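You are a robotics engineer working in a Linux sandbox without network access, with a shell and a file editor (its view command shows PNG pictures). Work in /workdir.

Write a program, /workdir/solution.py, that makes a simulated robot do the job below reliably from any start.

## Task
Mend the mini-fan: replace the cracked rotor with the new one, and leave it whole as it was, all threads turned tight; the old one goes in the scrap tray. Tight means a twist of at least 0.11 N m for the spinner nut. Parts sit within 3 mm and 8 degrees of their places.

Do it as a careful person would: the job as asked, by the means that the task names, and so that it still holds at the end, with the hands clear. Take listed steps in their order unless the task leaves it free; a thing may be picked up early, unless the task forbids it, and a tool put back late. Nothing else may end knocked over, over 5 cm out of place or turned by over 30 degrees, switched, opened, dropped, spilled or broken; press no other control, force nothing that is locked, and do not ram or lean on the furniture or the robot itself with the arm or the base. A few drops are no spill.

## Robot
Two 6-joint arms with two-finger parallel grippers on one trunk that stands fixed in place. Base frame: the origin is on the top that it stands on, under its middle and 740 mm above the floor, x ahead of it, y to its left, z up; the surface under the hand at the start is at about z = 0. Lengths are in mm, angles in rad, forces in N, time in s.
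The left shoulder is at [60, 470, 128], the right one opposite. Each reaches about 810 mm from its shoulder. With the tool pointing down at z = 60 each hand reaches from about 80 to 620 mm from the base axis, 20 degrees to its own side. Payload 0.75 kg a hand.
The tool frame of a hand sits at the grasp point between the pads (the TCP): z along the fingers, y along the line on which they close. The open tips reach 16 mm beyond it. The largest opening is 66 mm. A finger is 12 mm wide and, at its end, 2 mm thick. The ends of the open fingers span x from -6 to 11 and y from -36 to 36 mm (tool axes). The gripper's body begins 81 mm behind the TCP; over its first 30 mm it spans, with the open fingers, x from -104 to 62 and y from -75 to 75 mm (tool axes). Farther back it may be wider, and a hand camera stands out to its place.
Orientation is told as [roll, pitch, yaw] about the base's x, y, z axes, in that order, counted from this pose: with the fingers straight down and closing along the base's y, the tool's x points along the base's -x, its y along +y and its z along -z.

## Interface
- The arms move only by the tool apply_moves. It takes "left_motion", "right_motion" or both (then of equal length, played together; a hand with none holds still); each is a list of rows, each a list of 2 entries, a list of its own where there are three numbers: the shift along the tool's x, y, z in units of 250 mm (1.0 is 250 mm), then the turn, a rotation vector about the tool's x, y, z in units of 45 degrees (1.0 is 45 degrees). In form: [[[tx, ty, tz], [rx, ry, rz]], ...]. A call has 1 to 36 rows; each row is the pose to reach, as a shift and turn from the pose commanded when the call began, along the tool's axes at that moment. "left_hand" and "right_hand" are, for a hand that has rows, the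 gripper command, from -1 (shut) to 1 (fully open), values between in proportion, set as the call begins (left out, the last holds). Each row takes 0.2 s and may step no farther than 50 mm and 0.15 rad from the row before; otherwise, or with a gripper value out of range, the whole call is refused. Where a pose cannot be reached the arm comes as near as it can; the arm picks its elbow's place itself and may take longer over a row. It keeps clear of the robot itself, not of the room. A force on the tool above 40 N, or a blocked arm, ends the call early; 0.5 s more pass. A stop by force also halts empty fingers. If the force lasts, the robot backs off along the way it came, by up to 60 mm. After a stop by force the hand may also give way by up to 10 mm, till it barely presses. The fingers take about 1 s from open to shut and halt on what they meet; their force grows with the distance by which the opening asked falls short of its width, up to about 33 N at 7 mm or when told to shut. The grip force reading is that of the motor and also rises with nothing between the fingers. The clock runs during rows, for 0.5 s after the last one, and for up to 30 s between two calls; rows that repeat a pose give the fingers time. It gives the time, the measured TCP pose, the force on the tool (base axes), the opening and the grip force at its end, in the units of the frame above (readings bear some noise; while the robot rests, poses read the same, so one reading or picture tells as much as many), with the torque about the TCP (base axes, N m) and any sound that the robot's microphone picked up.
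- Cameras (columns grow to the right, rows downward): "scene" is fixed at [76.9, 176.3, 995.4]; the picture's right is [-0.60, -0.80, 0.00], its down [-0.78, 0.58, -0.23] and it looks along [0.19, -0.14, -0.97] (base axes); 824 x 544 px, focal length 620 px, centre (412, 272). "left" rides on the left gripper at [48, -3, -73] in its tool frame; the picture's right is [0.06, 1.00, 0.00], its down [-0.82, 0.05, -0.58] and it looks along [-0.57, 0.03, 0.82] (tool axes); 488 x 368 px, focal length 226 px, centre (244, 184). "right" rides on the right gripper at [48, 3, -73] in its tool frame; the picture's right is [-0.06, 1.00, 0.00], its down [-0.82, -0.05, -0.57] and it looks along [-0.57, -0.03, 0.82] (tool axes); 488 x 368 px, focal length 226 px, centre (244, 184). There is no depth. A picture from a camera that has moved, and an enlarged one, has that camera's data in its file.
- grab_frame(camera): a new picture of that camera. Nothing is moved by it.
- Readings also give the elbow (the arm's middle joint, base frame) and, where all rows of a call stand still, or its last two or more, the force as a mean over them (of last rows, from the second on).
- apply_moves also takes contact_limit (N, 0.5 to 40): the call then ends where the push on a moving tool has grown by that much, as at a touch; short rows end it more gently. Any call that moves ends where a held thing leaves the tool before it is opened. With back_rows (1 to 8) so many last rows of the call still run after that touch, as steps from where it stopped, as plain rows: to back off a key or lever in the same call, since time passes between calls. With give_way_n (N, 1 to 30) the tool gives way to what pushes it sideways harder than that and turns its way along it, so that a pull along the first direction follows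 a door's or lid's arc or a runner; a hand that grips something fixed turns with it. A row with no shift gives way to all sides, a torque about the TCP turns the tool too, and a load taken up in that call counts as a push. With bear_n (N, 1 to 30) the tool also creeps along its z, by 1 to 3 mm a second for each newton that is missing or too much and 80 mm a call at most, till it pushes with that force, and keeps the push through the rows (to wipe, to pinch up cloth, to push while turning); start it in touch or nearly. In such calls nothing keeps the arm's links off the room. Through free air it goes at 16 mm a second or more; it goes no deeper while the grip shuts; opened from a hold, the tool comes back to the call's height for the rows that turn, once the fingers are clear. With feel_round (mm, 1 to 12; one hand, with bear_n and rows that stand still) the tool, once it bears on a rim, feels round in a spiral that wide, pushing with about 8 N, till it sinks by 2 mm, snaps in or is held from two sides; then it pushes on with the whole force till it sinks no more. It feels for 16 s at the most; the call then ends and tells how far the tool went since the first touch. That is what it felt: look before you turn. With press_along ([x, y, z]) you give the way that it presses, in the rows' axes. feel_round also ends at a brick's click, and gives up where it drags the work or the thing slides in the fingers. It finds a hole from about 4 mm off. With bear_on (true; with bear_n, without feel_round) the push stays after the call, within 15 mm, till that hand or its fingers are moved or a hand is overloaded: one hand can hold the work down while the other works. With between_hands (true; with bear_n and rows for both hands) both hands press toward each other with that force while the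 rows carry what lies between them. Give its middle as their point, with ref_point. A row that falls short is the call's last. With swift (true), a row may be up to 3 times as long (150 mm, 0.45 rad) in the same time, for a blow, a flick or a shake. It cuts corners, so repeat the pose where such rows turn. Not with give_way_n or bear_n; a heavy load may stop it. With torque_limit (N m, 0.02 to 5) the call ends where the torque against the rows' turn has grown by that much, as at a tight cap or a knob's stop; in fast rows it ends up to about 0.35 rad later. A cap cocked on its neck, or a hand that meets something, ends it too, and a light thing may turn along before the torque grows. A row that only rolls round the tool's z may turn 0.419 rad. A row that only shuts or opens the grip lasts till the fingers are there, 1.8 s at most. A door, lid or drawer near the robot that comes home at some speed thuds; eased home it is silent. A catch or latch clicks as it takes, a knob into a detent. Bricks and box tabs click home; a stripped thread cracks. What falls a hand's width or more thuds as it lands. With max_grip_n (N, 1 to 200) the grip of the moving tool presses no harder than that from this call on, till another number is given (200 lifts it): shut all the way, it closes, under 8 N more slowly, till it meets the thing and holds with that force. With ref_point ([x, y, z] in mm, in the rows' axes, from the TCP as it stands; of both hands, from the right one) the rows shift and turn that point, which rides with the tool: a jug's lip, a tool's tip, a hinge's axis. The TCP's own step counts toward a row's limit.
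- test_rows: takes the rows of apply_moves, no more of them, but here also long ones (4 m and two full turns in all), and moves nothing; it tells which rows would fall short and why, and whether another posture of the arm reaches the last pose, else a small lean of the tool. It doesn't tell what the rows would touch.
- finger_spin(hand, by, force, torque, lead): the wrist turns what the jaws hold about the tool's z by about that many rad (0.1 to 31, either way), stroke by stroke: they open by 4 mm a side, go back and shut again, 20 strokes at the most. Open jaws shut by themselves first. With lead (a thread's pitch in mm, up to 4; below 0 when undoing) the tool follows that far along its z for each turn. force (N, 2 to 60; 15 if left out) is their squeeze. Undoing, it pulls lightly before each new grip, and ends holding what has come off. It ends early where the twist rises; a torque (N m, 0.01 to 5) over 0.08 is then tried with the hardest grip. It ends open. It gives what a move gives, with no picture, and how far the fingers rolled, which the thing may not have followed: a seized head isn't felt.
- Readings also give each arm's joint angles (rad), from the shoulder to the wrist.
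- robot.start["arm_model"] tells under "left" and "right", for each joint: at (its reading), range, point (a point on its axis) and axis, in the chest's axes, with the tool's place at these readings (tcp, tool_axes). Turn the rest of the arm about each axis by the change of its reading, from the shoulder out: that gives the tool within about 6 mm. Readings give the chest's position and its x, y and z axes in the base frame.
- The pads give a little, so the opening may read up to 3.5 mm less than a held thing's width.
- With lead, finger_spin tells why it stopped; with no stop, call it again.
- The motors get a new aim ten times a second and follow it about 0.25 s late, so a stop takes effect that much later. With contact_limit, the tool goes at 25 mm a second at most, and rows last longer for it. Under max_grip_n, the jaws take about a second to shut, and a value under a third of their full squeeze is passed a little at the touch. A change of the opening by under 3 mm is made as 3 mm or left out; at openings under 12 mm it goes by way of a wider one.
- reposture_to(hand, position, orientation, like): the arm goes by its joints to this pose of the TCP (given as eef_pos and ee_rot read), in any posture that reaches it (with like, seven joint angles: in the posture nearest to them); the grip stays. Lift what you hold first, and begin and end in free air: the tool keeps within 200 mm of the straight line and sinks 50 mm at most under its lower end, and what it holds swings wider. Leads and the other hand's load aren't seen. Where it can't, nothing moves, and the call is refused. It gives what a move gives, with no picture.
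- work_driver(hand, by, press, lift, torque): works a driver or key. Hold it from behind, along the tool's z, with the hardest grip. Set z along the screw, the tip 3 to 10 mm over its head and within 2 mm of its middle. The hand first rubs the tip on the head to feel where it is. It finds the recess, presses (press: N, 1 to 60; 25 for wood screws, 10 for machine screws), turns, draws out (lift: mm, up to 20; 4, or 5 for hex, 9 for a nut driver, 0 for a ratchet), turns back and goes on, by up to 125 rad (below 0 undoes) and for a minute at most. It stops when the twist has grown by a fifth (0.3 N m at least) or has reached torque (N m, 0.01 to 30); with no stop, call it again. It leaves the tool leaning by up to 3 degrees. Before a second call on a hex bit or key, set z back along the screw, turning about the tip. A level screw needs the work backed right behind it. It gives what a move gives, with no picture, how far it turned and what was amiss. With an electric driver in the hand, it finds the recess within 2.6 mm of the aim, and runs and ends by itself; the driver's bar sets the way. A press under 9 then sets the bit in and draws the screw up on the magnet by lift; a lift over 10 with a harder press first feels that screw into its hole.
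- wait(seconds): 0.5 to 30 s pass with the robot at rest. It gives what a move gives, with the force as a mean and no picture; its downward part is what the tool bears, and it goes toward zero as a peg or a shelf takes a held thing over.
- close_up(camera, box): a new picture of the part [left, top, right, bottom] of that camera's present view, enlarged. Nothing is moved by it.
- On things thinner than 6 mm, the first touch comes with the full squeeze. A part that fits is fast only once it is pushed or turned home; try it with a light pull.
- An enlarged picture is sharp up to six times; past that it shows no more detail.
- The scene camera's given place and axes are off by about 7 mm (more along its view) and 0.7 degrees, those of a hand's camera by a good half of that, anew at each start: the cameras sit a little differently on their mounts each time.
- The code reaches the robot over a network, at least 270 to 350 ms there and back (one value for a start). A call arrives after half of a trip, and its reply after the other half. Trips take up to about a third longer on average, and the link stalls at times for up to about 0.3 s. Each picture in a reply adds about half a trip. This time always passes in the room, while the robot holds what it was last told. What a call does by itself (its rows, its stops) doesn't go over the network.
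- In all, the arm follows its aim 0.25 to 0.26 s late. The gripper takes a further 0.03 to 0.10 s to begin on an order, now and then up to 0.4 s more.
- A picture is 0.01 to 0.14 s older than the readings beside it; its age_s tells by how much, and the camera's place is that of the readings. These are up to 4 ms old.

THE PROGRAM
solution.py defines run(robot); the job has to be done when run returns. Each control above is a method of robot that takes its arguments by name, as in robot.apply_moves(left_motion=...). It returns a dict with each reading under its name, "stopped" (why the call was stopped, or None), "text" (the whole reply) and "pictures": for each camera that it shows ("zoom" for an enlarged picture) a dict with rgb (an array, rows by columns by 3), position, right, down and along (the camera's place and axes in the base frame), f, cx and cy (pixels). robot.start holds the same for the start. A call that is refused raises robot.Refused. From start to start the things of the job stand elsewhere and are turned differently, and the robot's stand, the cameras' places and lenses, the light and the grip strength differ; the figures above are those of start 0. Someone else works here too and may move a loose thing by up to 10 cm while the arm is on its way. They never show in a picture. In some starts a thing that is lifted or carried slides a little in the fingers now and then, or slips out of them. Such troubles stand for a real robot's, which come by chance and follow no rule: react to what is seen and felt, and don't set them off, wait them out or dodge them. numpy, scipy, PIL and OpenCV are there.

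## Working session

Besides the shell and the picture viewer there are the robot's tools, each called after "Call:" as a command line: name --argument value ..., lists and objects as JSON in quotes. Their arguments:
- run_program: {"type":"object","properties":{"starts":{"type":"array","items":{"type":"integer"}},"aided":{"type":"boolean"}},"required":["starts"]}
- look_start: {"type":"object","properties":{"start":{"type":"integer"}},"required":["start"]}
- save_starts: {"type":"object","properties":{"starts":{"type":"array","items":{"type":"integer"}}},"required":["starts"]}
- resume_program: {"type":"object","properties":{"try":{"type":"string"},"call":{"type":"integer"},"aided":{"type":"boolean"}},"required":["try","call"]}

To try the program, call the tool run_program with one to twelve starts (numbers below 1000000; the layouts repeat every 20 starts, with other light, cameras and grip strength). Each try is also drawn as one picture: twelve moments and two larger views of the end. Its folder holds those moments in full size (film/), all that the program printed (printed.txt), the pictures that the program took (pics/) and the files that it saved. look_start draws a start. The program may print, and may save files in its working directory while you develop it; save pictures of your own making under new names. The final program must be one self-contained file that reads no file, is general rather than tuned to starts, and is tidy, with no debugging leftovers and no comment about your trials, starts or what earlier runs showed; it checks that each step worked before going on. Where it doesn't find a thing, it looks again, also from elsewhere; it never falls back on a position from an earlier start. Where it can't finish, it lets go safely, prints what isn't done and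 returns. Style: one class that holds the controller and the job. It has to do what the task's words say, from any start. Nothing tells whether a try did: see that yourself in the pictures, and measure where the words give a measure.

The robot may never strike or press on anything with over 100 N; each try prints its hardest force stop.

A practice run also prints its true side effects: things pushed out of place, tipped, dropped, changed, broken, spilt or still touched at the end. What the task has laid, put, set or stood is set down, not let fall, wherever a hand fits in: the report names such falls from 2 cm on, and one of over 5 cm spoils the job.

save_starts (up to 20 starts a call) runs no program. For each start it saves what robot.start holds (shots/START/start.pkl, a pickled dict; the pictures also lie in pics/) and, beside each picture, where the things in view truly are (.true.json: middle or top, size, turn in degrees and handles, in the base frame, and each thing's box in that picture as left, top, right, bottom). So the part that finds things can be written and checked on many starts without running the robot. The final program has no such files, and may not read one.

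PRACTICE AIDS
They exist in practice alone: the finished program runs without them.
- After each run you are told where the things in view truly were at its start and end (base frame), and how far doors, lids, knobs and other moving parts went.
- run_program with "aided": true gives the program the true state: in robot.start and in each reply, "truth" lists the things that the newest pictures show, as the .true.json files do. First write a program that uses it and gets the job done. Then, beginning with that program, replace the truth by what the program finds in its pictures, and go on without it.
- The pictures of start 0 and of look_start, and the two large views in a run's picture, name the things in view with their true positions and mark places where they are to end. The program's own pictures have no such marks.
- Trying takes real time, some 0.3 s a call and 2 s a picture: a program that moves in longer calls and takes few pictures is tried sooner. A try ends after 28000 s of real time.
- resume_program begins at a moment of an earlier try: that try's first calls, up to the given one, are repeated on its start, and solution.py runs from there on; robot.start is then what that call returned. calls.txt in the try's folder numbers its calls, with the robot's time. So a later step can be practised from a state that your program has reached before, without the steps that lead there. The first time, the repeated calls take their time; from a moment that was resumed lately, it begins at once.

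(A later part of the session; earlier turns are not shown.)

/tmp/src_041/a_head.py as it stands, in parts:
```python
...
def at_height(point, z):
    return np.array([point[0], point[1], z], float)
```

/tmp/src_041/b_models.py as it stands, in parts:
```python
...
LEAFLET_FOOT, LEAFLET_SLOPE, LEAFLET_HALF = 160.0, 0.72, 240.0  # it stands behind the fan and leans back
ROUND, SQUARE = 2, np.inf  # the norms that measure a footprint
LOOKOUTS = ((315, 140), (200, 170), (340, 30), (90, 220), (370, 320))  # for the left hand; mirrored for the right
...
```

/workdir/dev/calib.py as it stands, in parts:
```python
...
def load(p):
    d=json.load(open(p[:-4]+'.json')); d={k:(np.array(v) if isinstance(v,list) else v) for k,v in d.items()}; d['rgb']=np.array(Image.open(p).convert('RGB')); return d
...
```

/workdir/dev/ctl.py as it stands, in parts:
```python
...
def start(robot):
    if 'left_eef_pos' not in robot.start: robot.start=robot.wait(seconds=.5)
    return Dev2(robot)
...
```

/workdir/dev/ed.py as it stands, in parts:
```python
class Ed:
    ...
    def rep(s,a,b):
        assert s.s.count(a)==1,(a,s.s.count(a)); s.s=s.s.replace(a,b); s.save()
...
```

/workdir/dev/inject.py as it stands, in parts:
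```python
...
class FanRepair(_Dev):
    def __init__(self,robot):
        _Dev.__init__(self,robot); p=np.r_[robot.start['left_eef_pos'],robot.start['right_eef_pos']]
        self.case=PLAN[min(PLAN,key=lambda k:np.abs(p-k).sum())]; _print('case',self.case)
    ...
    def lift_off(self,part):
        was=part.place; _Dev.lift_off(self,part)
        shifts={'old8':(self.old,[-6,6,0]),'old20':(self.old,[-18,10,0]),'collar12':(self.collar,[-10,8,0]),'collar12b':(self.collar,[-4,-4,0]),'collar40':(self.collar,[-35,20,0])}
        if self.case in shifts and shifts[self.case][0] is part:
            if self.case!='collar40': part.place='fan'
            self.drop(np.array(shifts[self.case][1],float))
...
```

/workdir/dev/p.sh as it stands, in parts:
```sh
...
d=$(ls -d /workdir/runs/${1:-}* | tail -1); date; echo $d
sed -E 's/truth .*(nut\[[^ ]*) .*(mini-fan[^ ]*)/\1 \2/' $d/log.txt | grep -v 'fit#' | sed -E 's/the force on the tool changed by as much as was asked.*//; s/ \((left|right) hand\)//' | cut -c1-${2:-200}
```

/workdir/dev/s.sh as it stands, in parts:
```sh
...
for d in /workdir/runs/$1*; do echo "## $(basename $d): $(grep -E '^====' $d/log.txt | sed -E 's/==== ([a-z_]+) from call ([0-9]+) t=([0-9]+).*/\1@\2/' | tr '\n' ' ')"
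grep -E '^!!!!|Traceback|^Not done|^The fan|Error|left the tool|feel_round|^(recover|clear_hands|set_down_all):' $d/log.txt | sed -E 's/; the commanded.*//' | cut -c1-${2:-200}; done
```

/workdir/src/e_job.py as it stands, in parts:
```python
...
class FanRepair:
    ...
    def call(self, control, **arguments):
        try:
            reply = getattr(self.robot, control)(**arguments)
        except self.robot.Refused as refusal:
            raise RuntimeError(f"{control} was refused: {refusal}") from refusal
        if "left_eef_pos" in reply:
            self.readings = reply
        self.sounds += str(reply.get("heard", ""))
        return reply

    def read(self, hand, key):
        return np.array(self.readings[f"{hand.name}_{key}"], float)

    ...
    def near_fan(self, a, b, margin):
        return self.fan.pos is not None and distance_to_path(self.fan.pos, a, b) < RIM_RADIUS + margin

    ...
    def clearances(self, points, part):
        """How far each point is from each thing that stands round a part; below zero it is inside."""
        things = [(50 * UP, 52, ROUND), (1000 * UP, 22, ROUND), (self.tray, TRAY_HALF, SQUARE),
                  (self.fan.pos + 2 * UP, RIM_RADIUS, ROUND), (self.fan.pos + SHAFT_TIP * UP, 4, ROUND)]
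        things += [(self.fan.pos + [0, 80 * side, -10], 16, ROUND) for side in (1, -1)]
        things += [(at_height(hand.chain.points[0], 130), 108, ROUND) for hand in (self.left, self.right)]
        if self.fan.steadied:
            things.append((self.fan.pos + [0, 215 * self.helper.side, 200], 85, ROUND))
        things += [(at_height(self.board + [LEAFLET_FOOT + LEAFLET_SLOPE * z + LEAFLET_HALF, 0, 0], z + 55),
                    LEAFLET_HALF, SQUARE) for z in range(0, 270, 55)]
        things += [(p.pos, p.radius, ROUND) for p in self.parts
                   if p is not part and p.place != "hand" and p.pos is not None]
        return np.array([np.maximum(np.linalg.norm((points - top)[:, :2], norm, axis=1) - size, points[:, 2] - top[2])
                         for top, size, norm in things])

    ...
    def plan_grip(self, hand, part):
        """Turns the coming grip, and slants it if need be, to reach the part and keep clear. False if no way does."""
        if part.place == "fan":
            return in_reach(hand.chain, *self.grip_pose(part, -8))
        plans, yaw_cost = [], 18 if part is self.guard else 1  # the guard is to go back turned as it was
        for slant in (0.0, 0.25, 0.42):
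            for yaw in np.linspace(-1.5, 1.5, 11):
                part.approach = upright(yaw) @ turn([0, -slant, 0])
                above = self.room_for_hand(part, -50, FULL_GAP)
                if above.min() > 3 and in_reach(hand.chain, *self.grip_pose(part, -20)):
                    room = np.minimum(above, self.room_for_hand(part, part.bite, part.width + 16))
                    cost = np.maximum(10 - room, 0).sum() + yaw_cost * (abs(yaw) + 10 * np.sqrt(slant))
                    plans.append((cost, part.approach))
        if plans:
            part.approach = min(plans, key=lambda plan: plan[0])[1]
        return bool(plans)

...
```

Call:
run_program --starts '[20,21,22,23,25,28,30,33,31,34]' --aided true

```text
start 20: the program ran to its end; ended at 652 s after 351 calls; force stops 0; side effects: none; picture: runs/042_start20/film.png
truly, at the start (base frame, mm): new rotor middle [308.0, 278.0, 20.0], turned 173.0 degrees; brass collar middle [355.0, 90.0, 92.0], turned -90.0 degrees; spinner nut middle [355.0, 90.0, 104.0], turned -90.0 degrees; fan guard middle [355.0, 90.0, 110.0], turned -90.0 degrees; cracked rotor middle [358.0, 90.0, 76.0], turned -90.0 degrees; scrap tray top [355.0, -175.0, 12.0], turned -90.0 degrees; scrap tray middle [355.0, -175.0, 22.0], turned -90.0 degrees; mini-fan middle [355.0, 90.0, 57.0], turned -90.0 degrees; brown project board middle [355.0, 80.0, 11.0], turned -90.0 degrees; leaflet middle [615.0, 80.0, 133.0], turned -90.0 degrees
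truly, at the end (base frame, mm): new rotor middle [352.0, 88.0, 76.0], turned 173.0 degrees; fan guard middle [353.0, 91.0, 110.0], turned -90.0 degrees; cracked rotor middle [342.0, -170.0, 24.0], turned -88.0 degrees; scrap tray top [356.0, -174.0, 12.0], turned -90.0 degrees; scrap tray middle [356.0, -174.0, 22.0], turned -90.0 degrees; mini-fan middle [353.0, 91.0, 57.0], turned -90.0 degrees; brown project board middle [356.0, 81.0, 11.0], turned -90.0 degrees
case fanA
!!!!  the fan's pivot knob wasn't found @ steady_fan:1014
The fan is mended, and the cracked rotor lies in the scrap tray.

start 21: the program ran to its end; ended at 708 s after 363 calls; force stops 0; side effects: none; picture: runs/042_start21/film.png
truly, at the start (base frame, mm): new rotor middle [382.0, 305.0, 20.0], turned 161.0 degrees; spinner nut middle [355.0, 40.0, 104.0], turned -90.0 degrees; fan guard middle [355.0, 40.0, 110.0], turned -90.0 degrees; cracked rotor middle [358.0, 40.0, 76.0], turned -90.0 degrees; scrap tray top [355.0, -225.0, 12.0], turned -90.0 degrees; mini-fan middle [355.0, 40.0, 57.0], turned -90.0 degrees; brown project board middle [355.0, 30.0, 11.0], turned -90.0 degrees; scrap tray middle [355.0, -225.0, 22.0], turned -90.0 degrees; leaflet middle [615.0, 30.0, 133.0], turned -90.0 degrees
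truly, at the end (base frame, mm): new rotor middle [354.0, 33.0, 76.0], turned 161.0 degrees; fan guard middle [355.0, 35.0, 110.0], turned -86.0 degrees; cracked rotor middle [356.0, -218.0, 24.0], turned -85.0 degrees; scrap tray top [356.0, -223.0, 12.0], turned -90.0 degrees; scrap tray middle [356.0, -223.0, 22.0], turned -90.0 degrees; mini-fan middle [355.0, 35.0, 57.0], turned -86.0 degrees; brown project board middle [356.0, 31.0, 11.0], turned -90.0 degrees; teal t-shirt middle [358.0, 623.0, 44.0], its own corners (two of the hem, then the upper outer ends) [[350.0, 717.0, 4.0], [377.0, 613.0, 2.0], [229.0, 704.0, 12.0], [417.0, 692.0, 1.0]], the middle of its top edge [326.0, 513.0, 4.0], 12% lying open
case fanB
!!!!  the fan's pivot knob wasn't found @ steady_fan:1014
The fan is mended, and the cracked rotor lies in the scrap tray.

start 22: the program ran to its end; ended at 452 s after 240 calls; force stops 0; side effects: none; picture: runs/042_start22/film.png
truly, at the start (base frame, mm): new rotor middle [309.0, 248.0, 20.0], turned 34.0 degrees; brass collar middle [355.0, 40.0, 92.0], turned -90.0 degrees; spinner nut middle [355.0, 40.0, 104.0], turned -90.0 degrees; fan guard middle [355.0, 40.0, 110.0], turned -90.0 degrees; cracked rotor middle [358.0, 40.0, 76.0], turned -90.0 degrees; scrap tray top [355.0, -225.0, 12.0], turned -90.0 degrees; mini-fan middle [355.0, 40.0, 57.0], turned -90.0 degrees; brown project board middle [355.0, 30.0, 11.0], turned -90.0 degrees; scrap tray middle [355.0, -225.0, 22.0], turned -90.0 degrees; leaflet middle [619.0, 17.0, 133.0], turned -90.0 degrees
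truly, at the end (base frame, mm): new rotor middle [310.0, 249.0, 20.0], turned 34.0 degrees; brass collar middle [165.0, 111.0, 4.0], turned -95.0 degrees; spinner nut middle [237.0, 174.0, 16.0], turned 66.0 degrees; fan guard middle [119.0, 239.0, 21.0], turned -93.0 degrees; cracked rotor middle [336.0, 53.0, 93.0], turned -74.0 degrees; scrap tray top [356.0, -223.0, 12.0], turned -90.0 degrees; scrap tray middle [356.0, -223.0, 22.0], turned -90.0 degrees; mini-fan middle [356.0, 41.0, 57.0], turned -92.0 degrees; brown project board middle [356.0, 32.0, 11.0], turned -90.0 degrees; teal t-shirt middle [358.0, 623.0, 44.0], its own corners (two of the hem, then the upper outer ends) [[350.0, 717.0, 4.0], [377.0, 613.0, 2.0], [229.0, 704.0, 12.0], [417.0, 692.0, 1.0]], the middle of its top edge [326.0, 513.0, 4.0], 12% lying open
case old8
!!!!  the cracked rotor left the fingers @ remove_old_rotor:1197 lift_off:1502 drop:1491 set_gap:592 send:507
!!!!  the cracked rotor isn't on the shaft @ remove_old_rotor:1197 lift_off:1498 lift_off:1186 over_shaft:1061 measure_on_fan:1054
!!!!  the cracked rotor wasn't found @ remove_old_rotor:1198 park:983 take:919 find:805
!!!!  the cracked rotor wasn't found @ remove_old_rotor:1198 park:983 take:919 find:805
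Not done: remove old rotor, fit new rotor, fit collar, fit nut, tighten nut, fit guard, clear hands, scrap old rotor, clear hands

start 23: the program ran to its end; ended at 778 s after 416 calls; force stops 0; side effects: none; picture: runs/042_start23/film.png
truly, at the start (base frame, mm): new rotor middle [399.0, 274.0, 20.0], turned 93.0 degrees; brass collar middle [355.0, 40.0, 92.0], turned -90.0 degrees; spinner nut middle [355.0, 40.0, 104.0], turned -90.0 degrees; fan guard middle [355.0, 40.0, 110.0], turned -90.0 degrees; cracked rotor middle [358.0, 40.0, 76.0], turned -90.0 degrees; scrap tray top [355.0, -225.0, 12.0], turned -90.0 degrees; mini-fan middle [355.0, 40.0, 57.0], turned -90.0 degrees; scrap tray middle [355.0, -225.0, 22.0], turned -90.0 degrees; brown project board middle [355.0, 30.0, 11.0], turned -90.0 degrees; leaflet middle [615.0, 30.0, 133.0], turned -90.0 degrees
truly, at the end (base frame, mm): new rotor middle [350.0, 37.0, 76.0], turned 91.0 degrees; fan guard middle [354.0, 37.0, 110.0], turned -86.0 degrees; cracked rotor middle [354.0, -216.0, 24.0], turned -73.0 degrees; scrap tray top [356.0, -223.0, 12.0], turned -90.0 degrees; scrap tray middle [356.0, -223.0, 22.0], turned -90.0 degrees; mini-fan middle [354.0, 37.0, 57.0], turned -87.0 degrees; brown project board middle [356.0, 32.0, 11.0], turned -90.0 degrees; teal t-shirt middle [357.0, 623.0, 44.0], its own corners (two of the hem, then the upper outer ends) [[349.0, 717.0, 4.0], [376.0, 613.0, 2.0], [229.0, 704.0, 12.0], [417.0, 692.0, 1.0]], the middle of its top edge [326.0, 513.0, 4.0], 12% lying open
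case old20
!!!!  the cracked rotor left the fingers @ remove_old_rotor:1197 lift_off:1502 drop:1491 set_gap:592 send:507
!!!!  the cracked rotor isn't on the shaft @ remove_old_rotor:1197 lift_off:1498 lift_off:1186 over_shaft:1061 measure_on_fan:1054
The fan is mended, and the cracked rotor lies in the scrap tray.

start 25: the program ran to its end; ended at 448 s after 232 calls; force stops 1, the hardest at 40 N; side effects: none; picture: runs/042_start25/film.png
truly, at the start (base frame, mm): new rotor middle [274.0, 268.0, 20.0], turned 120.0 degrees; brass collar middle [305.0, 40.0, 92.0], turned -90.0 degrees; spinner nut middle [305.0, 40.0, 104.0], turned -90.0 degrees; fan guard middle [305.0, 40.0, 110.0], turned -90.0 degrees; cracked rotor middle [308.0, 40.0, 76.0], turned -90.0 degrees; scrap tray top [305.0, -225.0, 12.0], turned -90.0 degrees; mini-fan middle [305.0, 40.0, 57.0], turned -90.0 degrees; scrap tray middle [305.0, -225.0, 22.0], turned -90.0 degrees; brown project board middle [305.0, 30.0, 11.0], turned -90.0 degrees; leaflet middle [568.0, 16.0, 133.0], turned -90.0 degrees
truly, at the end (base frame, mm): new rotor middle [274.0, 269.0, 20.0], turned 120.0 degrees; brass collar middle [290.0, 97.0, 49.0], turned -47.0 degrees; spinner nut middle [184.0, 171.0, 16.0], turned 83.0 degrees; fan guard middle [63.0, 243.0, 21.0], turned -89.0 degrees; cracked rotor middle [304.0, 41.0, 76.0], turned -97.0 degrees; scrap tray top [306.0, -224.0, 12.0], turned -90.0 degrees; scrap tray middle [306.0, -224.0, 22.0], turned -90.0 degrees; mini-fan middle [301.0, 41.0, 57.0], turned -90.0 degrees; brown project board middle [305.0, 31.0, 11.0], turned -90.0 degrees; teal t-shirt middle [304.0, 653.0, 40.0], its own corners (two of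 the hem, then the upper outer ends) [[299.0, 723.0, 1.0], [326.0, 619.0, 3.0], [177.0, 706.0, 12.0], [368.0, 695.0, 1.0]], the middle of its top edge [272.0, 514.0, 5.0], 13% lying open
case collar12
!!!!  the collar left the fingers @ remove_collar:1192 lift_off:1502 drop:1491 set_gap:592 send:507
!!!!  the collar isn't on the shaft @ remove_collar:1192 lift_off:1498 lift_off:1186 over_shaft:1061 measure_on_fan:1054
!!!!  the left hand was stopped on its way @ remove_collar:1193 park:983 take:919 find:803 close_in:815 travel:586 reach:555
!!!!  the collar wasn't found @ remove_collar:1193 park:983 take:919 find:805
Not done: remove collar, remove old rotor, fit new rotor, fit collar, fit nut, tighten nut, fit guard, clear hands, scrap old rotor, clear hands

start 28: the program ran to its end; ended at 487 s after 241 calls; force stops 0; side effects: none; picture: runs/042_start28/film.png
truly, at the start (base frame, mm): new rotor middle [358.0, 265.0, 20.0], turned -53.0 degrees; brass collar middle [355.0, 40.0, 92.0], turned -90.0 degrees; spinner nut middle [355.0, 40.0, 104.0], turned -90.0 degrees; fan guard middle [355.0, 40.0, 110.0], turned -90.0 degrees; cracked rotor middle [358.0, 40.0, 76.0], turned -90.0 degrees; scrap tray top [355.0, -225.0, 12.0], turned -90.0 degrees; mini-fan middle [355.0, 40.0, 57.0], turned -90.0 degrees; brown project board middle [355.0, 30.0, 11.0], turned -90.0 degrees; scrap tray middle [355.0, -225.0, 22.0], turned -90.0 degrees; leaflet middle [615.0, 30.0, 133.0], turned -90.0 degrees
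truly, at the end (base frame, mm): new rotor middle [358.0, 266.0, 20.0], turned -53.0 degrees; brass collar middle [357.0, 96.0, 57.0], turned -21.0 degrees; spinner nut middle [235.0, 170.0, 16.0], turned 171.0 degrees; fan guard middle [116.0, 246.0, 21.0], turned -89.0 degrees; cracked rotor middle [366.0, 34.0, 76.0], turned -89.0 degrees; scrap tray top [356.0, -223.0, 12.0], turned -90.0 degrees; scrap tray middle [356.0, -223.0, 22.0], turned -90.0 degrees; mini-fan middle [362.0, 34.0, 57.0], turned -90.0 degrees; brown project board middle [356.0, 32.0, 11.0], turned -90.0 degrees; teal t-shirt middle [357.0, 623.0, 44.0], its own corners (two of the hem, then the upper outer ends) [[349.0, 717.0, 4.0], [376.0, 613.0, 2.0], [229.0, 704.0, 12.0], [417.0, 692.0, 1.0]], the middle of its top edge [326.0, 513.0, 4.0], 12% lying open
case collar40
!!!!  the collar left the fingers @ remove_collar:1192 lift_off:1502 drop:1491 set_gap:592 send:507
!!!!  the fingers didn't close on the collar @ remove_collar:1193 park:983 take:920 grasp:913 shut_on:907
!!!!  the collar wasn't found @ remove_collar:1193 park:983 take:919 find:805
!!!!  the collar wasn't found @ remove_collar:1193 park:983 take:919 find:805
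Not done: remove collar, remove old rotor, fit new rotor, fit collar, fit nut, tighten nut, fit guard, clear hands, scrap old rotor, clear hands

start 30: the program ran to its end; ended at 613 s after 306 calls; force stops 0; side effects: none; picture: runs/042_start30/film.png
truly, at the start (base frame, mm): new rotor middle [308.0, 263.0, 20.0], turned 147.0 degrees; brass collar middle [355.0, 40.0, 92.0], turned -90.0 degrees; spinner nut middle [355.0, 40.0, 104.0], turned -90.0 degrees; fan guard middle [355.0, 40.0, 110.0], turned -90.0 degrees; cracked rotor middle [358.0, 40.0, 76.0], turned -90.0 degrees; scrap tray top [355.0, -225.0, 12.0], turned -90.0 degrees; mini-fan middle [355.0, 40.0, 57.0], turned -90.0 degrees; brown project board middle [355.0, 30.0, 11.0], turned -90.0 degrees; scrap tray middle [355.0, -225.0, 22.0], turned -90.0 degrees; leaflet middle [616.0, 29.0, 133.0], turned -89.0 degrees
truly, at the end (base frame, mm): new rotor middle [354.0, 37.0, 76.0], turned 146.0 degrees; brass collar middle [355.0, 40.0, 92.0], turned -90.0 degrees; spinner nut middle [332.0, 91.0, 60.0], turned 169.0 degrees; fan guard middle [118.0, 240.0, 21.0], turned -91.0 degrees; cracked rotor middle [128.0, -32.0, 12.0], turned -90.0 degrees; scrap tray top [356.0, -223.0, 12.0], turned -90.0 degrees; scrap tray middle [356.0, -223.0, 22.0], turned -90.0 degrees; mini-fan middle [355.0, 39.0, 57.0], turned -90.0 degrees; brown project board middle [356.0, 32.0, 11.0], turned -90.0 degrees; teal t-shirt middle [358.0, 623.0, 44.0], its own corners (two of the hem, then the upper outer ends) [[350.0, 717.0, 4.0], [377.0, 613.0, 2.0], [229.0, 704.0, 12.0], [417.0, 692.0, 1.0]], the middle of its top edge [326.0, 513.0, 4.0], 12% lying open
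case nut40
!!!!  the nut left the fingers @ fit_nut:1256 enter_shaft:1130 line_up:1506 drop:1491 set_gap:592 send:507
!!!!  the nut wasn't found @ fit_nut:1255 take:919 find:805
!!!!  the nut wasn't found @ fit_nut:1255 take:919 find:805
!!!!  the nut wasn't found @ fit_nut:1255 take:919 find:805
Not done: fit nut, tighten nut, fit guard, clear hands, scrap old rotor, clear hands

start 33: the program ran to its end; ended at 681 s after 367 calls; force stops 0; side effects: none; picture: runs/042_start33/film.png
truly, at the start (base frame, mm): new rotor middle [360.0, 269.0, 20.0], turned 120.0 degrees; brass collar middle [355.0, 40.0, 92.0], turned -90.0 degrees; spinner nut middle [355.0, 40.0, 104.0], turned -90.0 degrees; fan guard middle [355.0, 40.0, 110.0], turned -90.0 degrees; cracked rotor middle [358.0, 40.0, 76.0], turned -90.0 degrees; scrap tray top [355.0, -225.0, 12.0], turned -90.0 degrees; mini-fan middle [355.0, 40.0, 57.0], turned -90.0 degrees; brown project board middle [355.0, 30.0, 11.0], turned -90.0 degrees; scrap tray middle [355.0, -225.0, 22.0], turned -90.0 degrees; leaflet middle [618.0, 47.0, 133.0], turned -89.0 degrees
truly, at the end (base frame, mm): new rotor middle [352.0, 31.0, 76.0], turned 128.0 degrees; fan guard middle [355.0, 32.0, 110.0], turned -85.0 degrees; cracked rotor middle [348.0, -212.0, 24.0], turned -87.0 degrees; scrap tray top [355.0, -224.0, 12.0], turned -90.0 degrees; scrap tray middle [355.0, -224.0, 22.0], turned -90.0 degrees; mini-fan middle [355.0, 32.0, 57.0], turned -84.0 degrees; brown project board middle [355.0, 31.0, 11.0], turned -90.0 degrees; teal t-shirt middle [358.0, 623.0, 44.0], its own corners (two of the hem, then the upper outer ends) [[350.0, 717.0, 4.0], [377.0, 613.0, 2.0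], [229.0, 704.0, 12.0], [417.0, 692.0, 1.0]], the middle of its top edge [326.0, 513.0, 4.0], 12% lying open
case new25
!!!!  the new rotor left the fingers @ fit_new_rotor:1246 slide_on:1234 enter_shaft:1130 line_up:1506 drop:1491 set_gap:592 send:507
The fan is mended, and the cracked rotor lies in the scrap tray.

start 31: the program ran to its end; ended at 425 s after 223 calls; force stops 0; side effects: none; picture: runs/042_start31/film.png
truly, at the start (base frame, mm): new rotor middle [331.0, 186.0, 20.0], turned 23.0 degrees; brass collar middle [355.0, -10.0, 92.0], turned -90.0 degrees; spinner nut middle [355.0, -10.0, 104.0], turned -90.0 degrees; fan guard middle [355.0, -10.0, 110.0], turned -90.0 degrees; cracked rotor middle [358.0, -10.0, 76.0], turned -90.0 degrees; scrap tray top [355.0, -275.0, 12.0], turned -90.0 degrees; mini-fan middle [355.0, -10.0, 57.0], turned -90.0 degrees; scrap tray middle [355.0, -275.0, 22.0], turned -90.0 degrees; brown project board middle [355.0, -20.0, 11.0], turned -90.0 degrees; leaflet middle [622.0, 3.0, 133.0], turned -90.0 degrees
truly, at the end (base frame, mm): new rotor middle [121.0, 34.0, 12.0], turned 28.0 degrees; brass collar middle [295.0, -10.0, 49.0], turned 75.0 degrees; spinner nut middle [237.0, -135.0, 16.0], turned -146.0 degrees; fan guard middle [118.0, -227.0, 21.0], turned -93.0 degrees; cracked rotor middle [354.0, -12.0, 76.0], turned -86.0 degrees; scrap tray top [356.0, -276.0, 12.0], turned -90.0 degrees; scrap tray middle [356.0, -276.0, 22.0], turned -90.0 degrees; teal t-shirt middle [357.0, 573.0, 44.0], its own corners (two of the hem, then the upper outer ends) [[349.0, 667.0, 4.0], [376.0, 563.0, 2.0], [229.0, 654.0, 12.0], [417.0, 642.0, 1.0]], the middle of its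 top edge [326.0, 463.0, 4.0], 12% lying open; mini-fan middle [350.0, -11.0, 57.0], turned -93.0 degrees; brown project board middle [356.0, -21.0, 11.0], turned -90.0 degrees
case collar12b
!!!!  the collar left the fingers @ remove_collar:1192 lift_off:1502 drop:1491 set_gap:592 send:507
!!!!  the collar isn't on the shaft @ remove_collar:1192 lift_off:1498 lift_off:1186 over_shaft:1061 measure_on_fan:1054
!!!!  the collar wasn't found @ remove_collar:1193 park:983 take:919 find:805
!!!!  the collar wasn't found @ remove_collar:1193 park:983 take:919 find:805
Not done: remove collar, remove old rotor, fit new rotor, fit collar, fit nut, tighten nut, fit guard, clear hands, scrap old rotor, clear hands

start 34: the program ran to its end; ended at 687 s after 363 calls; force stops 0; side effects: none; picture: runs/042_start34/film.png
truly, at the start (base frame, mm): new rotor middle [362.0, 270.0, 20.0], turned 12.0 degrees; brass collar middle [355.0, 40.0, 92.0], turned -90.0 degrees; spinner nut middle [355.0, 40.0, 104.0], turned -90.0 degrees; fan guard middle [355.0, 40.0, 110.0], turned -90.0 degrees; cracked rotor middle [358.0, 40.0, 76.0], turned -90.0 degrees; scrap tray top [355.0, -225.0, 12.0], turned -90.0 degrees; scrap tray middle [355.0, -225.0, 22.0], turned -90.0 degrees; mini-fan middle [355.0, 40.0, 57.0], turned -90.0 degrees; brown project board middle [355.0, 30.0, 11.0], turned -90.0 degrees; leaflet middle [615.0, 30.0, 133.0], turned -90.0 degrees
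truly, at the end (base frame, mm): new rotor middle [350.0, 41.0, 76.0], turned 4.0 degrees; brass collar middle [350.0, 38.0, 92.0], turned -84.0 degrees; spinner nut middle [349.0, 38.0, 104.0], turned -178.0 degrees; fan guard middle [349.0, 38.0, 110.0], turned -85.0 degrees; cracked rotor middle [350.0, -217.0, 24.0], turned -93.0 degrees; scrap tray top [355.0, -224.0, 12.0], turned -90.0 degrees; scrap tray middle [355.0, -224.0, 22.0], turned -90.0 degrees; mini-fan middle [349.0, 38.0, 57.0], turned -84.0 degrees; brown project board middle [355.0, 31.0, 11.0], turned -90.0 degrees; teal t-shirt middle [358.0, 623.0, 44.0], its own corners (two of the hem, then the upper outer ends) [[350.0, 717.0, 4.0], [377.0, 613.0, 2.0], [229.0, 704.0, 12.0], [417.0, 692.0, 1.0]], the middle of its top edge [326.0, 513.0, 4.0], 12% lying open
case guard30
!!!!  the guard left the fingers @ fit_guard:1307 line_up:1506 drop:1491 set_gap:592 send:507
The fan is mended, and the cracked rotor lies in the scrap tray.
```

```bash
cd /workdir && for d in runs/0[0-3]*; do [ -f $d/log.txt ] && grep -H -B1 "left the tool" $d/log.txt | grep "left the tool" | sed -E 's/runs\///; s/\/log.txt//; s/ q6.*gap=/ gap=/; s/; the commanded.*//' | cut -c1-260; done; echo; grep -n "stopped on its way" -B22 runs/042_start25/log.txt | sed -E 's/ +/ /g' | grep -v truth | cut -c1-200
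```

```text
019_start0:269 l roll<wind_to<extra p=[358.   78.2 124.3] gap=0.0 {'bear_n': 4} stopped in row 5 (left hand): the held thing left the tool
022_start0:277 l roll<wind_to<extra p=[355.3  79.3 124.3] gap=0.0  stopped in row 7 (left hand): the held thing left the tool
030_start16:390 r roll<wind_to<stroke p=[394.2 -87.2 121.9] gap=26.4  stopped in row 2 (left hand): the held thing left the tool
030_start18: 95 l move<reach<travel p=[234.5 251.7  55.4] e=[-0.2 -0.3 -2.6] gap=0.0  stopped in row 6 (left hand): the held thing left the tool
030_start4:282 r roll<wind_to<stroke p=[392.8 -44.6 114.4] gap=0.0  stopped in row 2 (left hand): the held thing left the tool
032_start23:171 l move<reach<travel p=[235.  205.2 131.6] e=[-1.8  0.8 -1.3] gap=0.0  stopped in row 7 (left hand): the held thing left the tool
032_start31:198 r move<reach<travel p=[ 235.1 -176.3  117.5] e=[ -1.5  -1.  -19. ] gap=0.0  stopped in row 5 (right hand): the held thing left the tool
036_start26:211 r move<reach<take p=[185.  -84.1  72. ] e=[-0.1  0.1 -1. ] gap=0.0  stopped in row 5 (right hand): the held thing left the tool
036_start37:144 l move<reach<lift_off p=[350.4  35.4 153.7] e=[ 0.1  1.  -2.8] gap=0.0  stopped in row 11 (left hand): the held thing left the tool
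037_start44:134 r move<reach<travel p=[ 230.9 -135.6   63.1] e=[-1.8  0.5  1.3] gap=0.0  stopped in row 6 (right hand): the held thing left the tool
037_start44:221 r move<reach<travel p=[233.  -76.  135.9] e=[0.2 1.6 0.7] gap=0.0  stopped in row 5 (right hand): the held thing left the tool
037_start47: 50 l move<reach<travel p=[117.7 274.7  77. ] e=[-0.5 -1.3 -0.9] gap=15.4  stopped in row 7 (left hand): the held thing left the tool
037_start50:187 l move<reach<take p=[233.4 109.9  73.1] e=[-0.2  1.3 -1.3] gap=0.0  stopped in row 5 (left hand): the held thing left the tool

236- fit#163 COLLAR s=0.67/80 pos=[297.5 89.7 56. ] d=[ 3.7 4.4 -19.3] ax=[1.5 2.1] tool=[-3.6 2.4 85.8] lean=[-2.3 -0.1]
237- fit#163 COLLAR s=0.67/80 pos=[297.6 89.7 55.9] d=[ 0.3 0.5 -19.4] ax=[1.3 2.3] tool=[-3.7 2.4 86. ] lean=[-2.3 0.2]
238-164 l move<reach<travel p=[297.7 89.8 132.3] e=[-0.5 0.6 -1.6] q6=-0.50 F=[-0.5 0.2 0.2] Mz=0.0 gap=42.1 
239-165 l move<reach<travel p=[300.4 86.9 88.4] e=[ 2.2 -2.3 8.5] q6=-0.49 F=[-0.5 1.8 16.9] Mz=0.09 gap=41.8 
240-166 l move<reach<travel p=[301.2 87.1 88. ] e=[ 3. -2.1 8.1] q6=-0.51 F=[-0.4 -1.1 22.1] Mz=0.01 gap=41.8 
241-167 l move<reach<travel p=[300.5 86.8 87.9] e=[ 2.3 -2.4 8. ] q6=-0.50 F=[ 2.8 -4.5 27.9] Mz=0.01 gap=42.1 
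242-168 l move<reach<travel p=[299.9 86.9 87.6] e=[ 1.7 -2.3 7.7] q6=-0.49 F=[ 2.8 -3.1 32.9] Mz=0.01 gap=42.1 
244- fit#169 COLLAR s=0.36/43 pos=[298.7 91.6 51.2] d=[ 1.2 1.9 -4.6] ax=[ 0.4 -0.7] tool=[ 5.7 -1.1 35.8] lean=[-4. -0.6]
245- fit#169 COLLAR s=0.18/20 pos=[298.1 76.1 52.5] d=[ 6.5 -1.3 -4. ] ax=[1.7 2.2] tool=[-9.8 -2.9 35.4] lean=[-1.2 1. ]
246- fit#169 COLLAR s=0.14/15 pos=[302. 78.4 57.4] d=[0.9 0.1 1.1] ax=[0.4 3. ] tool=[-8.1 1. 30.3] lean=[-0.3 -0.3]
247- fit#169 COLLAR s=0.05/6 pos=[298.5 97. 58. ] d=[-0.1 1.8 2.4] ax=[1.2 3. ] tool=[10.6 -1.1 28.7] lean=[-0.3 0.5]
248-170 l move<reach<travel p=[293.3 93.3 103.5] e=[ -4.4 5.1 -18.4] q6=-0.45 F=[ 0.1 -0.4 -3.4] Mz=0.16 gap=65.9 
249-171 l move<reach<travel p=[297.6 90.1 112.7] e=[-0.1 1.9 -9.2] q6=-0.48 F=[ 0.9 0.1 -1.3] Mz=0.04 gap=65.9 
250-172 l move<reach<travel p=[298.7 86.7 120.5] e=[ 1. -1.5 -1.4] q6=-0.46 F=[ 2.1 -6.1 1.6] Mz=-0.02 gap=65.9 
252- fit#173 COLLAR s=0.57/65 pos=[291.8 97.7 52.1] d=[-0.3 -1.9 -3.8] ax=[ 0.1 -0.3] tool=[10.5 -6.5 67.9] lean=[-0.3 -0.1]
253- fit#173 COLLAR s=0.57/65 pos=[291.8 97.7 52. ] d=[-8.2 2.5 -3.9] ax=[ 0.2 -0.3] tool=[10.5 -6.5 68. ] lean=[-0.3 0. ]
254- fit#173 COLLAR s=0.15/14 pos=[295.4 120.1 56.3] d=[-8.6 -2.2 0.4] ax=[0. 0.] tool=[32.6 -1.2 63.7] lean=[-0. -0.1]
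255-174 l move<reach<travel p=[298.3 87.8 133.8] e=[-0.4 1.1 -0.1] q6=-0.46 F=[ 0. -0.1 -3. ] Mz=-0.01 gap=65.9 
256-175 l move<reach<travel p=[291.6 107.5 138.4] e=[ 0.5 -0.9 4.5] q6=-0.73 F=[ 2.3 -3.7 1. ] Mz=-0.04 gap=42.1 
257-176 l move<reach<travel p=[291.9 109.3 111.8] e=[ 0.8 0.9 37.6] q6=-0.78 F=[-2.1 2.1 0.3] Mz=0.07 gap=42.1 stopped in row 4 (left hand): the force on the tool passed its limit at 40 N (the reading
258:!!!! the left hand was stopped on its way @ remove_collar:1193 park:983 take:919 find:803 close_in:815 travel:586 reach:555
259:remove_collar: the left hand was stopped on its way
```

View /workdir/runs/042_start25/film.png

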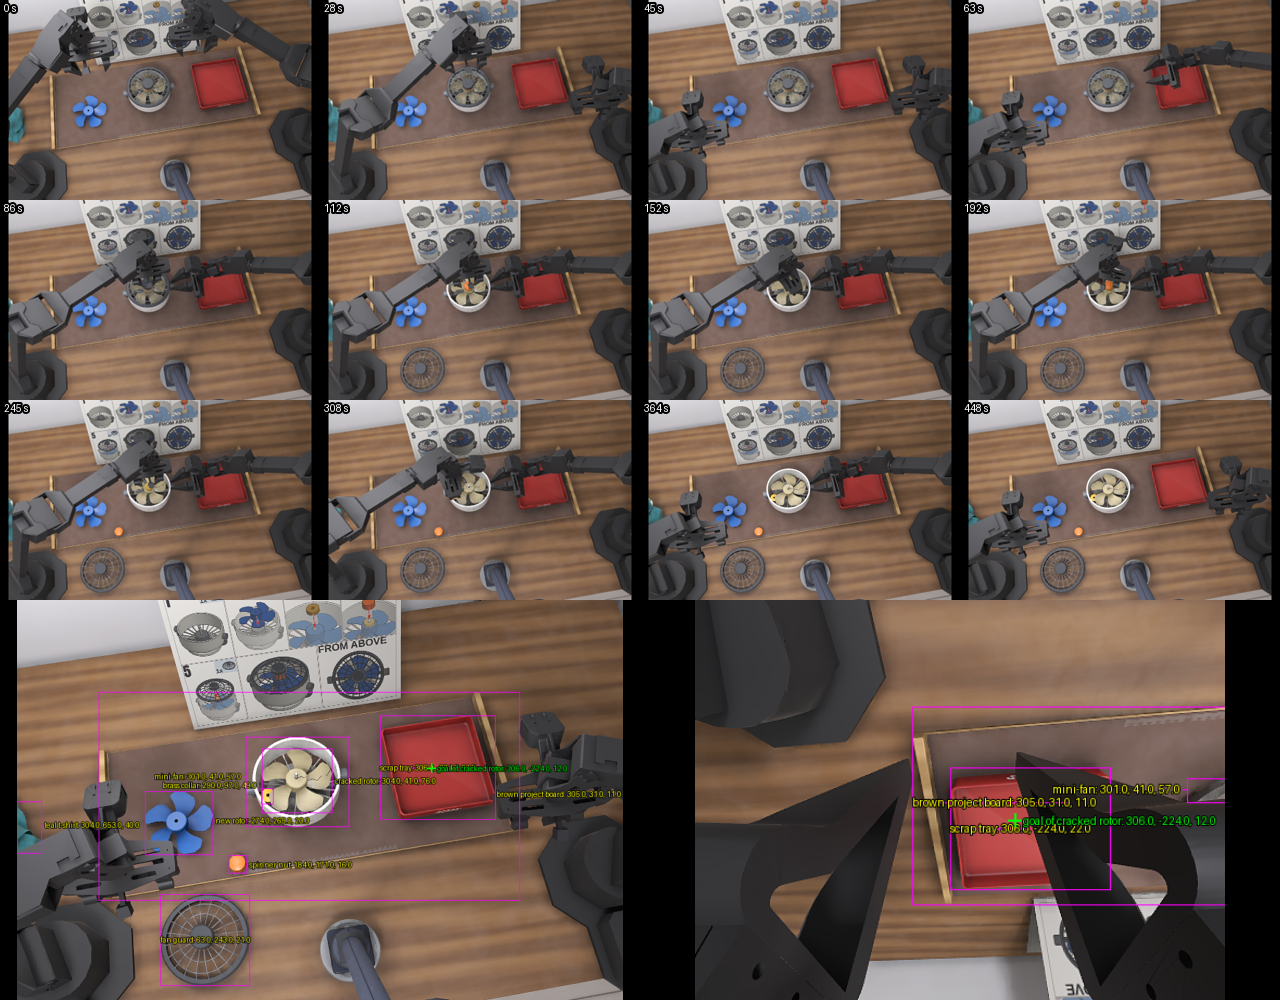

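```bash
cd /workdir && grep -E "^ *[0-9]+ [lr] " runs/042_start25/log.txt | awk '$1>176' | sed -E 's/ +/ /g; s/ e=.*//' | cut -c1-70 | paste - - ; grep -n "isn't on the shaft @" -B9 -A22 runs/042_start22/log.txt | sed -E 's/ +/ /g' | cut -c1-190
```

```text
177 l move<back_off<recover p=[292.3 109.4 111.9]	178 l move<reach<back_off p=[290. 128. 154.]
179 r set_gap<ease_hold<recover p=[289.8 -46.9 78. ] q6=-2.25 F=[ 0.7 	180 r set_gap<ease_hold<recover p=[289.7 -47.2 77.8] q6=-2.24 F=[-1.2 
181 l move<reach<travel p=[292.5 96.8 181.9]	183 l move<reach<travel p=[275.1 105. 185.6]
185 l move<reach<travel p=[292.6 98.3 167.3]	187 l move<reach<travel p=[278.6 106.5 170.9]
189 l move<reach<travel p=[292.7 98.9 153.6]	191 l move<reach<travel p=[292.4 96.1 139.1]
193 l move<reach<travel p=[129.1 291.7 205.9]	195 l move<reach<travel p=[306.7 126.6 127.7]
196 l move<reach<travel p=[307.7 126.2 75.2]	198 l move<reach<travel p=[307.8 127.8 133.2]
199 l move<reach<travel p=[317. 430.7 131.3]	200 l move<reach<travel p=[317.7 432. 81.2]
202 l move<reach<travel p=[308.9 519.8 85.2]	204 l move<reach<travel p=[288.6 617.1 78.9]
206 l move<reach<travel p=[287.8 616.1 135.4]	207 l move<reach<travel p=[317.4 140.7 241.5]
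209 l move<reach<travel p=[198.7 170.1 250.4]	211 l move<reach<travel p=[328.4 44.1 242.7]
213 l move<reach<travel p=[294.2 135.4 139. ]	214 l move<reach<travel p=[292. 138.3 75.7]
216 l move<reach<travel p=[291.1 140.2 133.8]	217 l move<reach<travel p=[304.7 134. 131.5]
218 l move<reach<travel p=[304.3 128.4 79.2]	220 l move<reach<travel p=[302. 131. 132.9]
221 l move<reach<travel p=[ 91.4 221.2 251.6]	223 l move<reach<travel p=[368.9 317.6 247.4]
225 l move<back_off<recover p=[369.2 317.7 247.6]	226 r set_gap<ease_hold<recover p=[290.8 -46. 78.7] q6=-2.25 F=[0.5 1.
227 r set_gap<ease_hold<recover p=[290.5 -46.1 78.5] q6=-2.25 F=[-0.7 	228 l move<reach<travel p=[132.7 289.1 203.3]
229 r set_gap<let_fan_go<clear_hands p=[290.6 -46.4 78.3] q6=-2.25 F=[	230 r move<reach<let_fan_go p=[291.9 -96.8 113.7]
231 r move<reach<let_fan_go p=[ 287.7 -158.6 208.1]	232 r move<reach<travel p=[ 131.1 -288.4 198.9]
195-==== remove_old_rotor from call 153 t=302.7
196-154 l move<reach<travel p=[354.7 43.2 140.8] e=[ 0.1 -0.3 3.1] q6=0.94 F=[ 0.8 -0.7 4.6] Mz=0.0 gap=51.9 
197- truth new[310,249,20]y34t0 collar[165,111,4]y-95t0 nut[236,174,16]y66t0 guard[119,239,21]y-93t0 cra[336,54,93]y-73t41 mini-fan[356,41,57]y-92t0
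198- fit#155 RIM s=0.97/169 pos=[354.6 43.1 97. ] d=[ 0. -0.4 -0. ] ax=[0.1 0. ] tool=[ 0.2 0.6 43.9] lean=[-0.4 -0.4]
199- truth new[310,249,20]y34t0 collar[165,111,4]y-95t0 nut[236,174,16]y66t0 guard[119,239,21]y-93t0 cra[336,53,93]y-73t41 mini-fan[356,41,57]y-92t0
200- fit#156 HUB s=0.18/39 pos=[359.5 43.5 89.7] d=[ 4.8 0.4 -1.9] ax=[ 0. -0.] tool=[-4.5 1.2 51. ] lean=[-0.4 -0.4]
201- fit#156 HUB s=0.16/33 pos=[363.8 40.2 83.9] d=[ 6.3 4.4 -7.7] ax=[ 7.7 -0.7] tool=[-8.8 -2. 56.8] lean=[-8.1 -1. ]
202- fit#156 HUB s=0.15/31 pos=[348.7 39.8 89.8] d=[-9.4 -4.4 -1.9] ax=[ 1. -2.3] tool=[ 6.2 -2.6 50.9] lean=[-1.4 -2.6]
203- fit#156 HUB s=0.19/40 pos=[369.7 31.8 79.3] d=[ 4.9 -1.8 -12.4] ax=[ 2. -0.4] tool=[-14.8 -10.4 61.6] lean=[-2.4 -0.8]
204:!!!! the cracked rotor isn't on the shaft @ remove_old_rotor:1197 lift_off:1498 lift_off:1186 over_shaft:1061 measure_on_fan:1054
205-remove_old_rotor: the cracked rotor isn't on the shaft
206-157 l move<back_off<recover p=[353.7 43.6 138.2] e=[-1. 0.4 -2.6] q6=0.93 F=[-3.5 4.2 3.6] Mz=-0.06 gap=63.6 
207-158 l move<reach<back_off p=[354.4 44.3 179.8] e=[ 0.9 0.6 -3.4] q6=0.95 F=[-4.8 6.1 -3.4] Mz=-0.02 gap=64.0 
208-159 r set_gap<ease_hold<recover p=[350.7 -47.7 81.1] q6=-2.08 F=[-0.6 -1. 0. ] Mz=-0.06 gap=30.4 
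209-160 r set_gap<ease_hold<recover p=[351.1 -47.9 80.8] q6=-2.08 F=[-0.3 -3.5 1.3] Mz=0.37 gap=21.4 
210-==== remove_old_rotor from call 160 t=312.1
211-161 l move<reach<travel p=[356.5 42.5 202.2] e=[ 0.3 -0.6 -1.4] q6=0.96 F=[-4.7 6. -3.6] Mz=0.03 gap=64.0 
212- truth new[310,249,20]y34t0 collar[165,111,4]y-95t0 nut[236,174,16]y66t0 guard[119,239,21]y-93t0 cra[336,53,93]y-73t41 mini-fan[356,41,57]y-92t0
213- fit#162 HUB s=0.45/96 pos=[359. 63.6 146.7] d=[-4.1 -2.5 9.1] ax=[ 4.4 -3.8] tool=[-2.5 21. 55.3] lean=[-4.3 -3.4]
214- fit#162 HUB s=0.46/97 pos=[334.7 83.6 137.5] d=[-0.4 1.3 -0.2] ax=[-2.2 0.9] tool=[21.8 40.9 64.7] lean=[2.3 1.2]
215- fit#162 HUB s=0.39/82 pos=[362.6 62.6 136.2] d=[ 2.2 1.5 -1.5] ax=[ 3.6 -2.9] tool=[-6.1 19.9 65.9] lean=[-3.5 -2.6]
216-163 l move<reach<travel p=[321.4 58.5 203.4] e=[-0. -0.6 -0.2] q6=0.99 F=[ 5. -5.5 2.5] Mz=0.0 gap=64.0 
217- truth new[310,249,20]y34t0 collar[165,111,4]y-95t0 nut[236,174,16]y66t0 guard[119,239,21]y-93t0 cra[336,53,93]y-73t41 mini-fan[356,41,57]y-92t0
218- fit#164 HUB s=0.42/89 pos=[297.6 28.4 141.6] d=[-4.9 2.3 4. ] ax=[0.3 0.2] tool=[ 23.7 -29.2 62. ] lean=[-0.5 -0.4]
219- fit#164 HUB s=0.57/120 pos=[349.7 65.9 150.7] d=[-9.6 -2.3 13. ] ax=[ 2.9 -2. ] tool=[-28.4 8.1 52.7] lean=[-3.1 -2.7]
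220- fit#164 HUB s=0.46/97 pos=[296.8 30.4 142.5] d=[-1.3 0.4 4.8] ax=[-1.3 0.5] tool=[ 24.6 -27.2 61.1] lean=[ 1.1 -0.1]
221-165 l move<reach<travel p=[349.7 67.5 216.5] e=[-1.5 1.6 -0.2] q6=0.93 F=[-5. 6. -4.] Mz=0.01 gap=64.0 
222- truth new[310,249,20]y34t0 collar[165,111,4]y-95t0 nut[236,174,16]y66t0 guard[119,239,21]y-93t0 cra[336,53,93]y-73t41 mini-fan[356,41,57]y-92t0
223- fit#166 HUB s=0.50/107 pos=[354.7 67.3 155.6] d=[-1.2 -0.8 5. ] ax=[10. -2.6] tool=[-5.1 -0.1 60.8] lean=[-10.1 -2.4]
224- fit#166 HUB s=0.40/85 pos=[333.1 87.7 146.6] d=[ 0.8 1.1 -4. ] ax=[-0.7 1. ] tool=[16.7 20.2 69.8] lean=[0.6 1.1]
225- fit#166 HUB s=0.42/89 pos=[333. 87.7 146.9] d=[ 8.6 3.3 -3.8] ax=[-0.5 1.3] tool=[16.7 20.2 69.5] lean=[0.4 1.4]
226-167 l move<reach<travel p=[312.8 55.9 216.5] e=[ 1.8 -1.9 -0.2] q6=1.01 F=[ 4.2 -6.7 3.9] Mz=-0.04 gap=64.0 
```

```bash
cd /workdir && python3 - <<'EOF'
exec(open('/workdir/dev/ed.py').read())
e=Ed('e_job.py')
e.rep('''        plans, yaw_cost = []''','''        if self.near_fan(part.pos, part.pos, 0) and part.pos[2] < self.fan.pos[2] - 14:
            return False  # the fingers don't fit down the housing
        plans, yaw_cost = []''')
e.rep('''        things += [(p.pos, p.radius, ROUND)''','''        things += [(at_height(self.board + [0, side * (CLUTTER_FROM + 500), 0], CLUTTER_HEIGHT), 500, SQUARE)
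                   for side in (1, -1)]
        things += [(p.pos, p.radius, ROUND)''')
e=Ed('b_models.py')
e.rep('''ROUND, SQUARE =''','''CLUTTER_FROM, CLUTTER_HEIGHT = 480.0, 100.0  # other things may lie that far to the fan's sides, and that high
ROUND, SQUARE =''')
import pickle,re
plan={25:'collar12',28:'collar40',22:'old0',23:'old2',24:'old2b',26:'old3',38:'old0b'}
d={}
for s,k in plan.items():
    st=pickle.load(open(f'/workdir/shots/{s}/start.pkl','rb')); d[tuple(round(v) for v in st['left_eef_pos'])+tuple(round(v) for v in st['right_eef_pos'])]=k
t=open('/workdir/dev/inject.py').read().split('\n',1)[1]
t=t.replace("shifts={'old8'","shifts={'old0':(self.old,[0,0,0]),'old0b':(self.old,[0,0,0]),'old2':(self.old,[-1.5,1,0]),'old2b':(self.old,[1,-1.5,0]),'old3':(self.old,[-2,-2,0]),'old8'")
open('/workdir/dev/inject.py','w').write('PLAN='+repr(d)+'\n'+t)
EOF
python3 dev/build.py --extra dev/inject.py --truth --last fit_new_rotor
```

```text
(no output)
```

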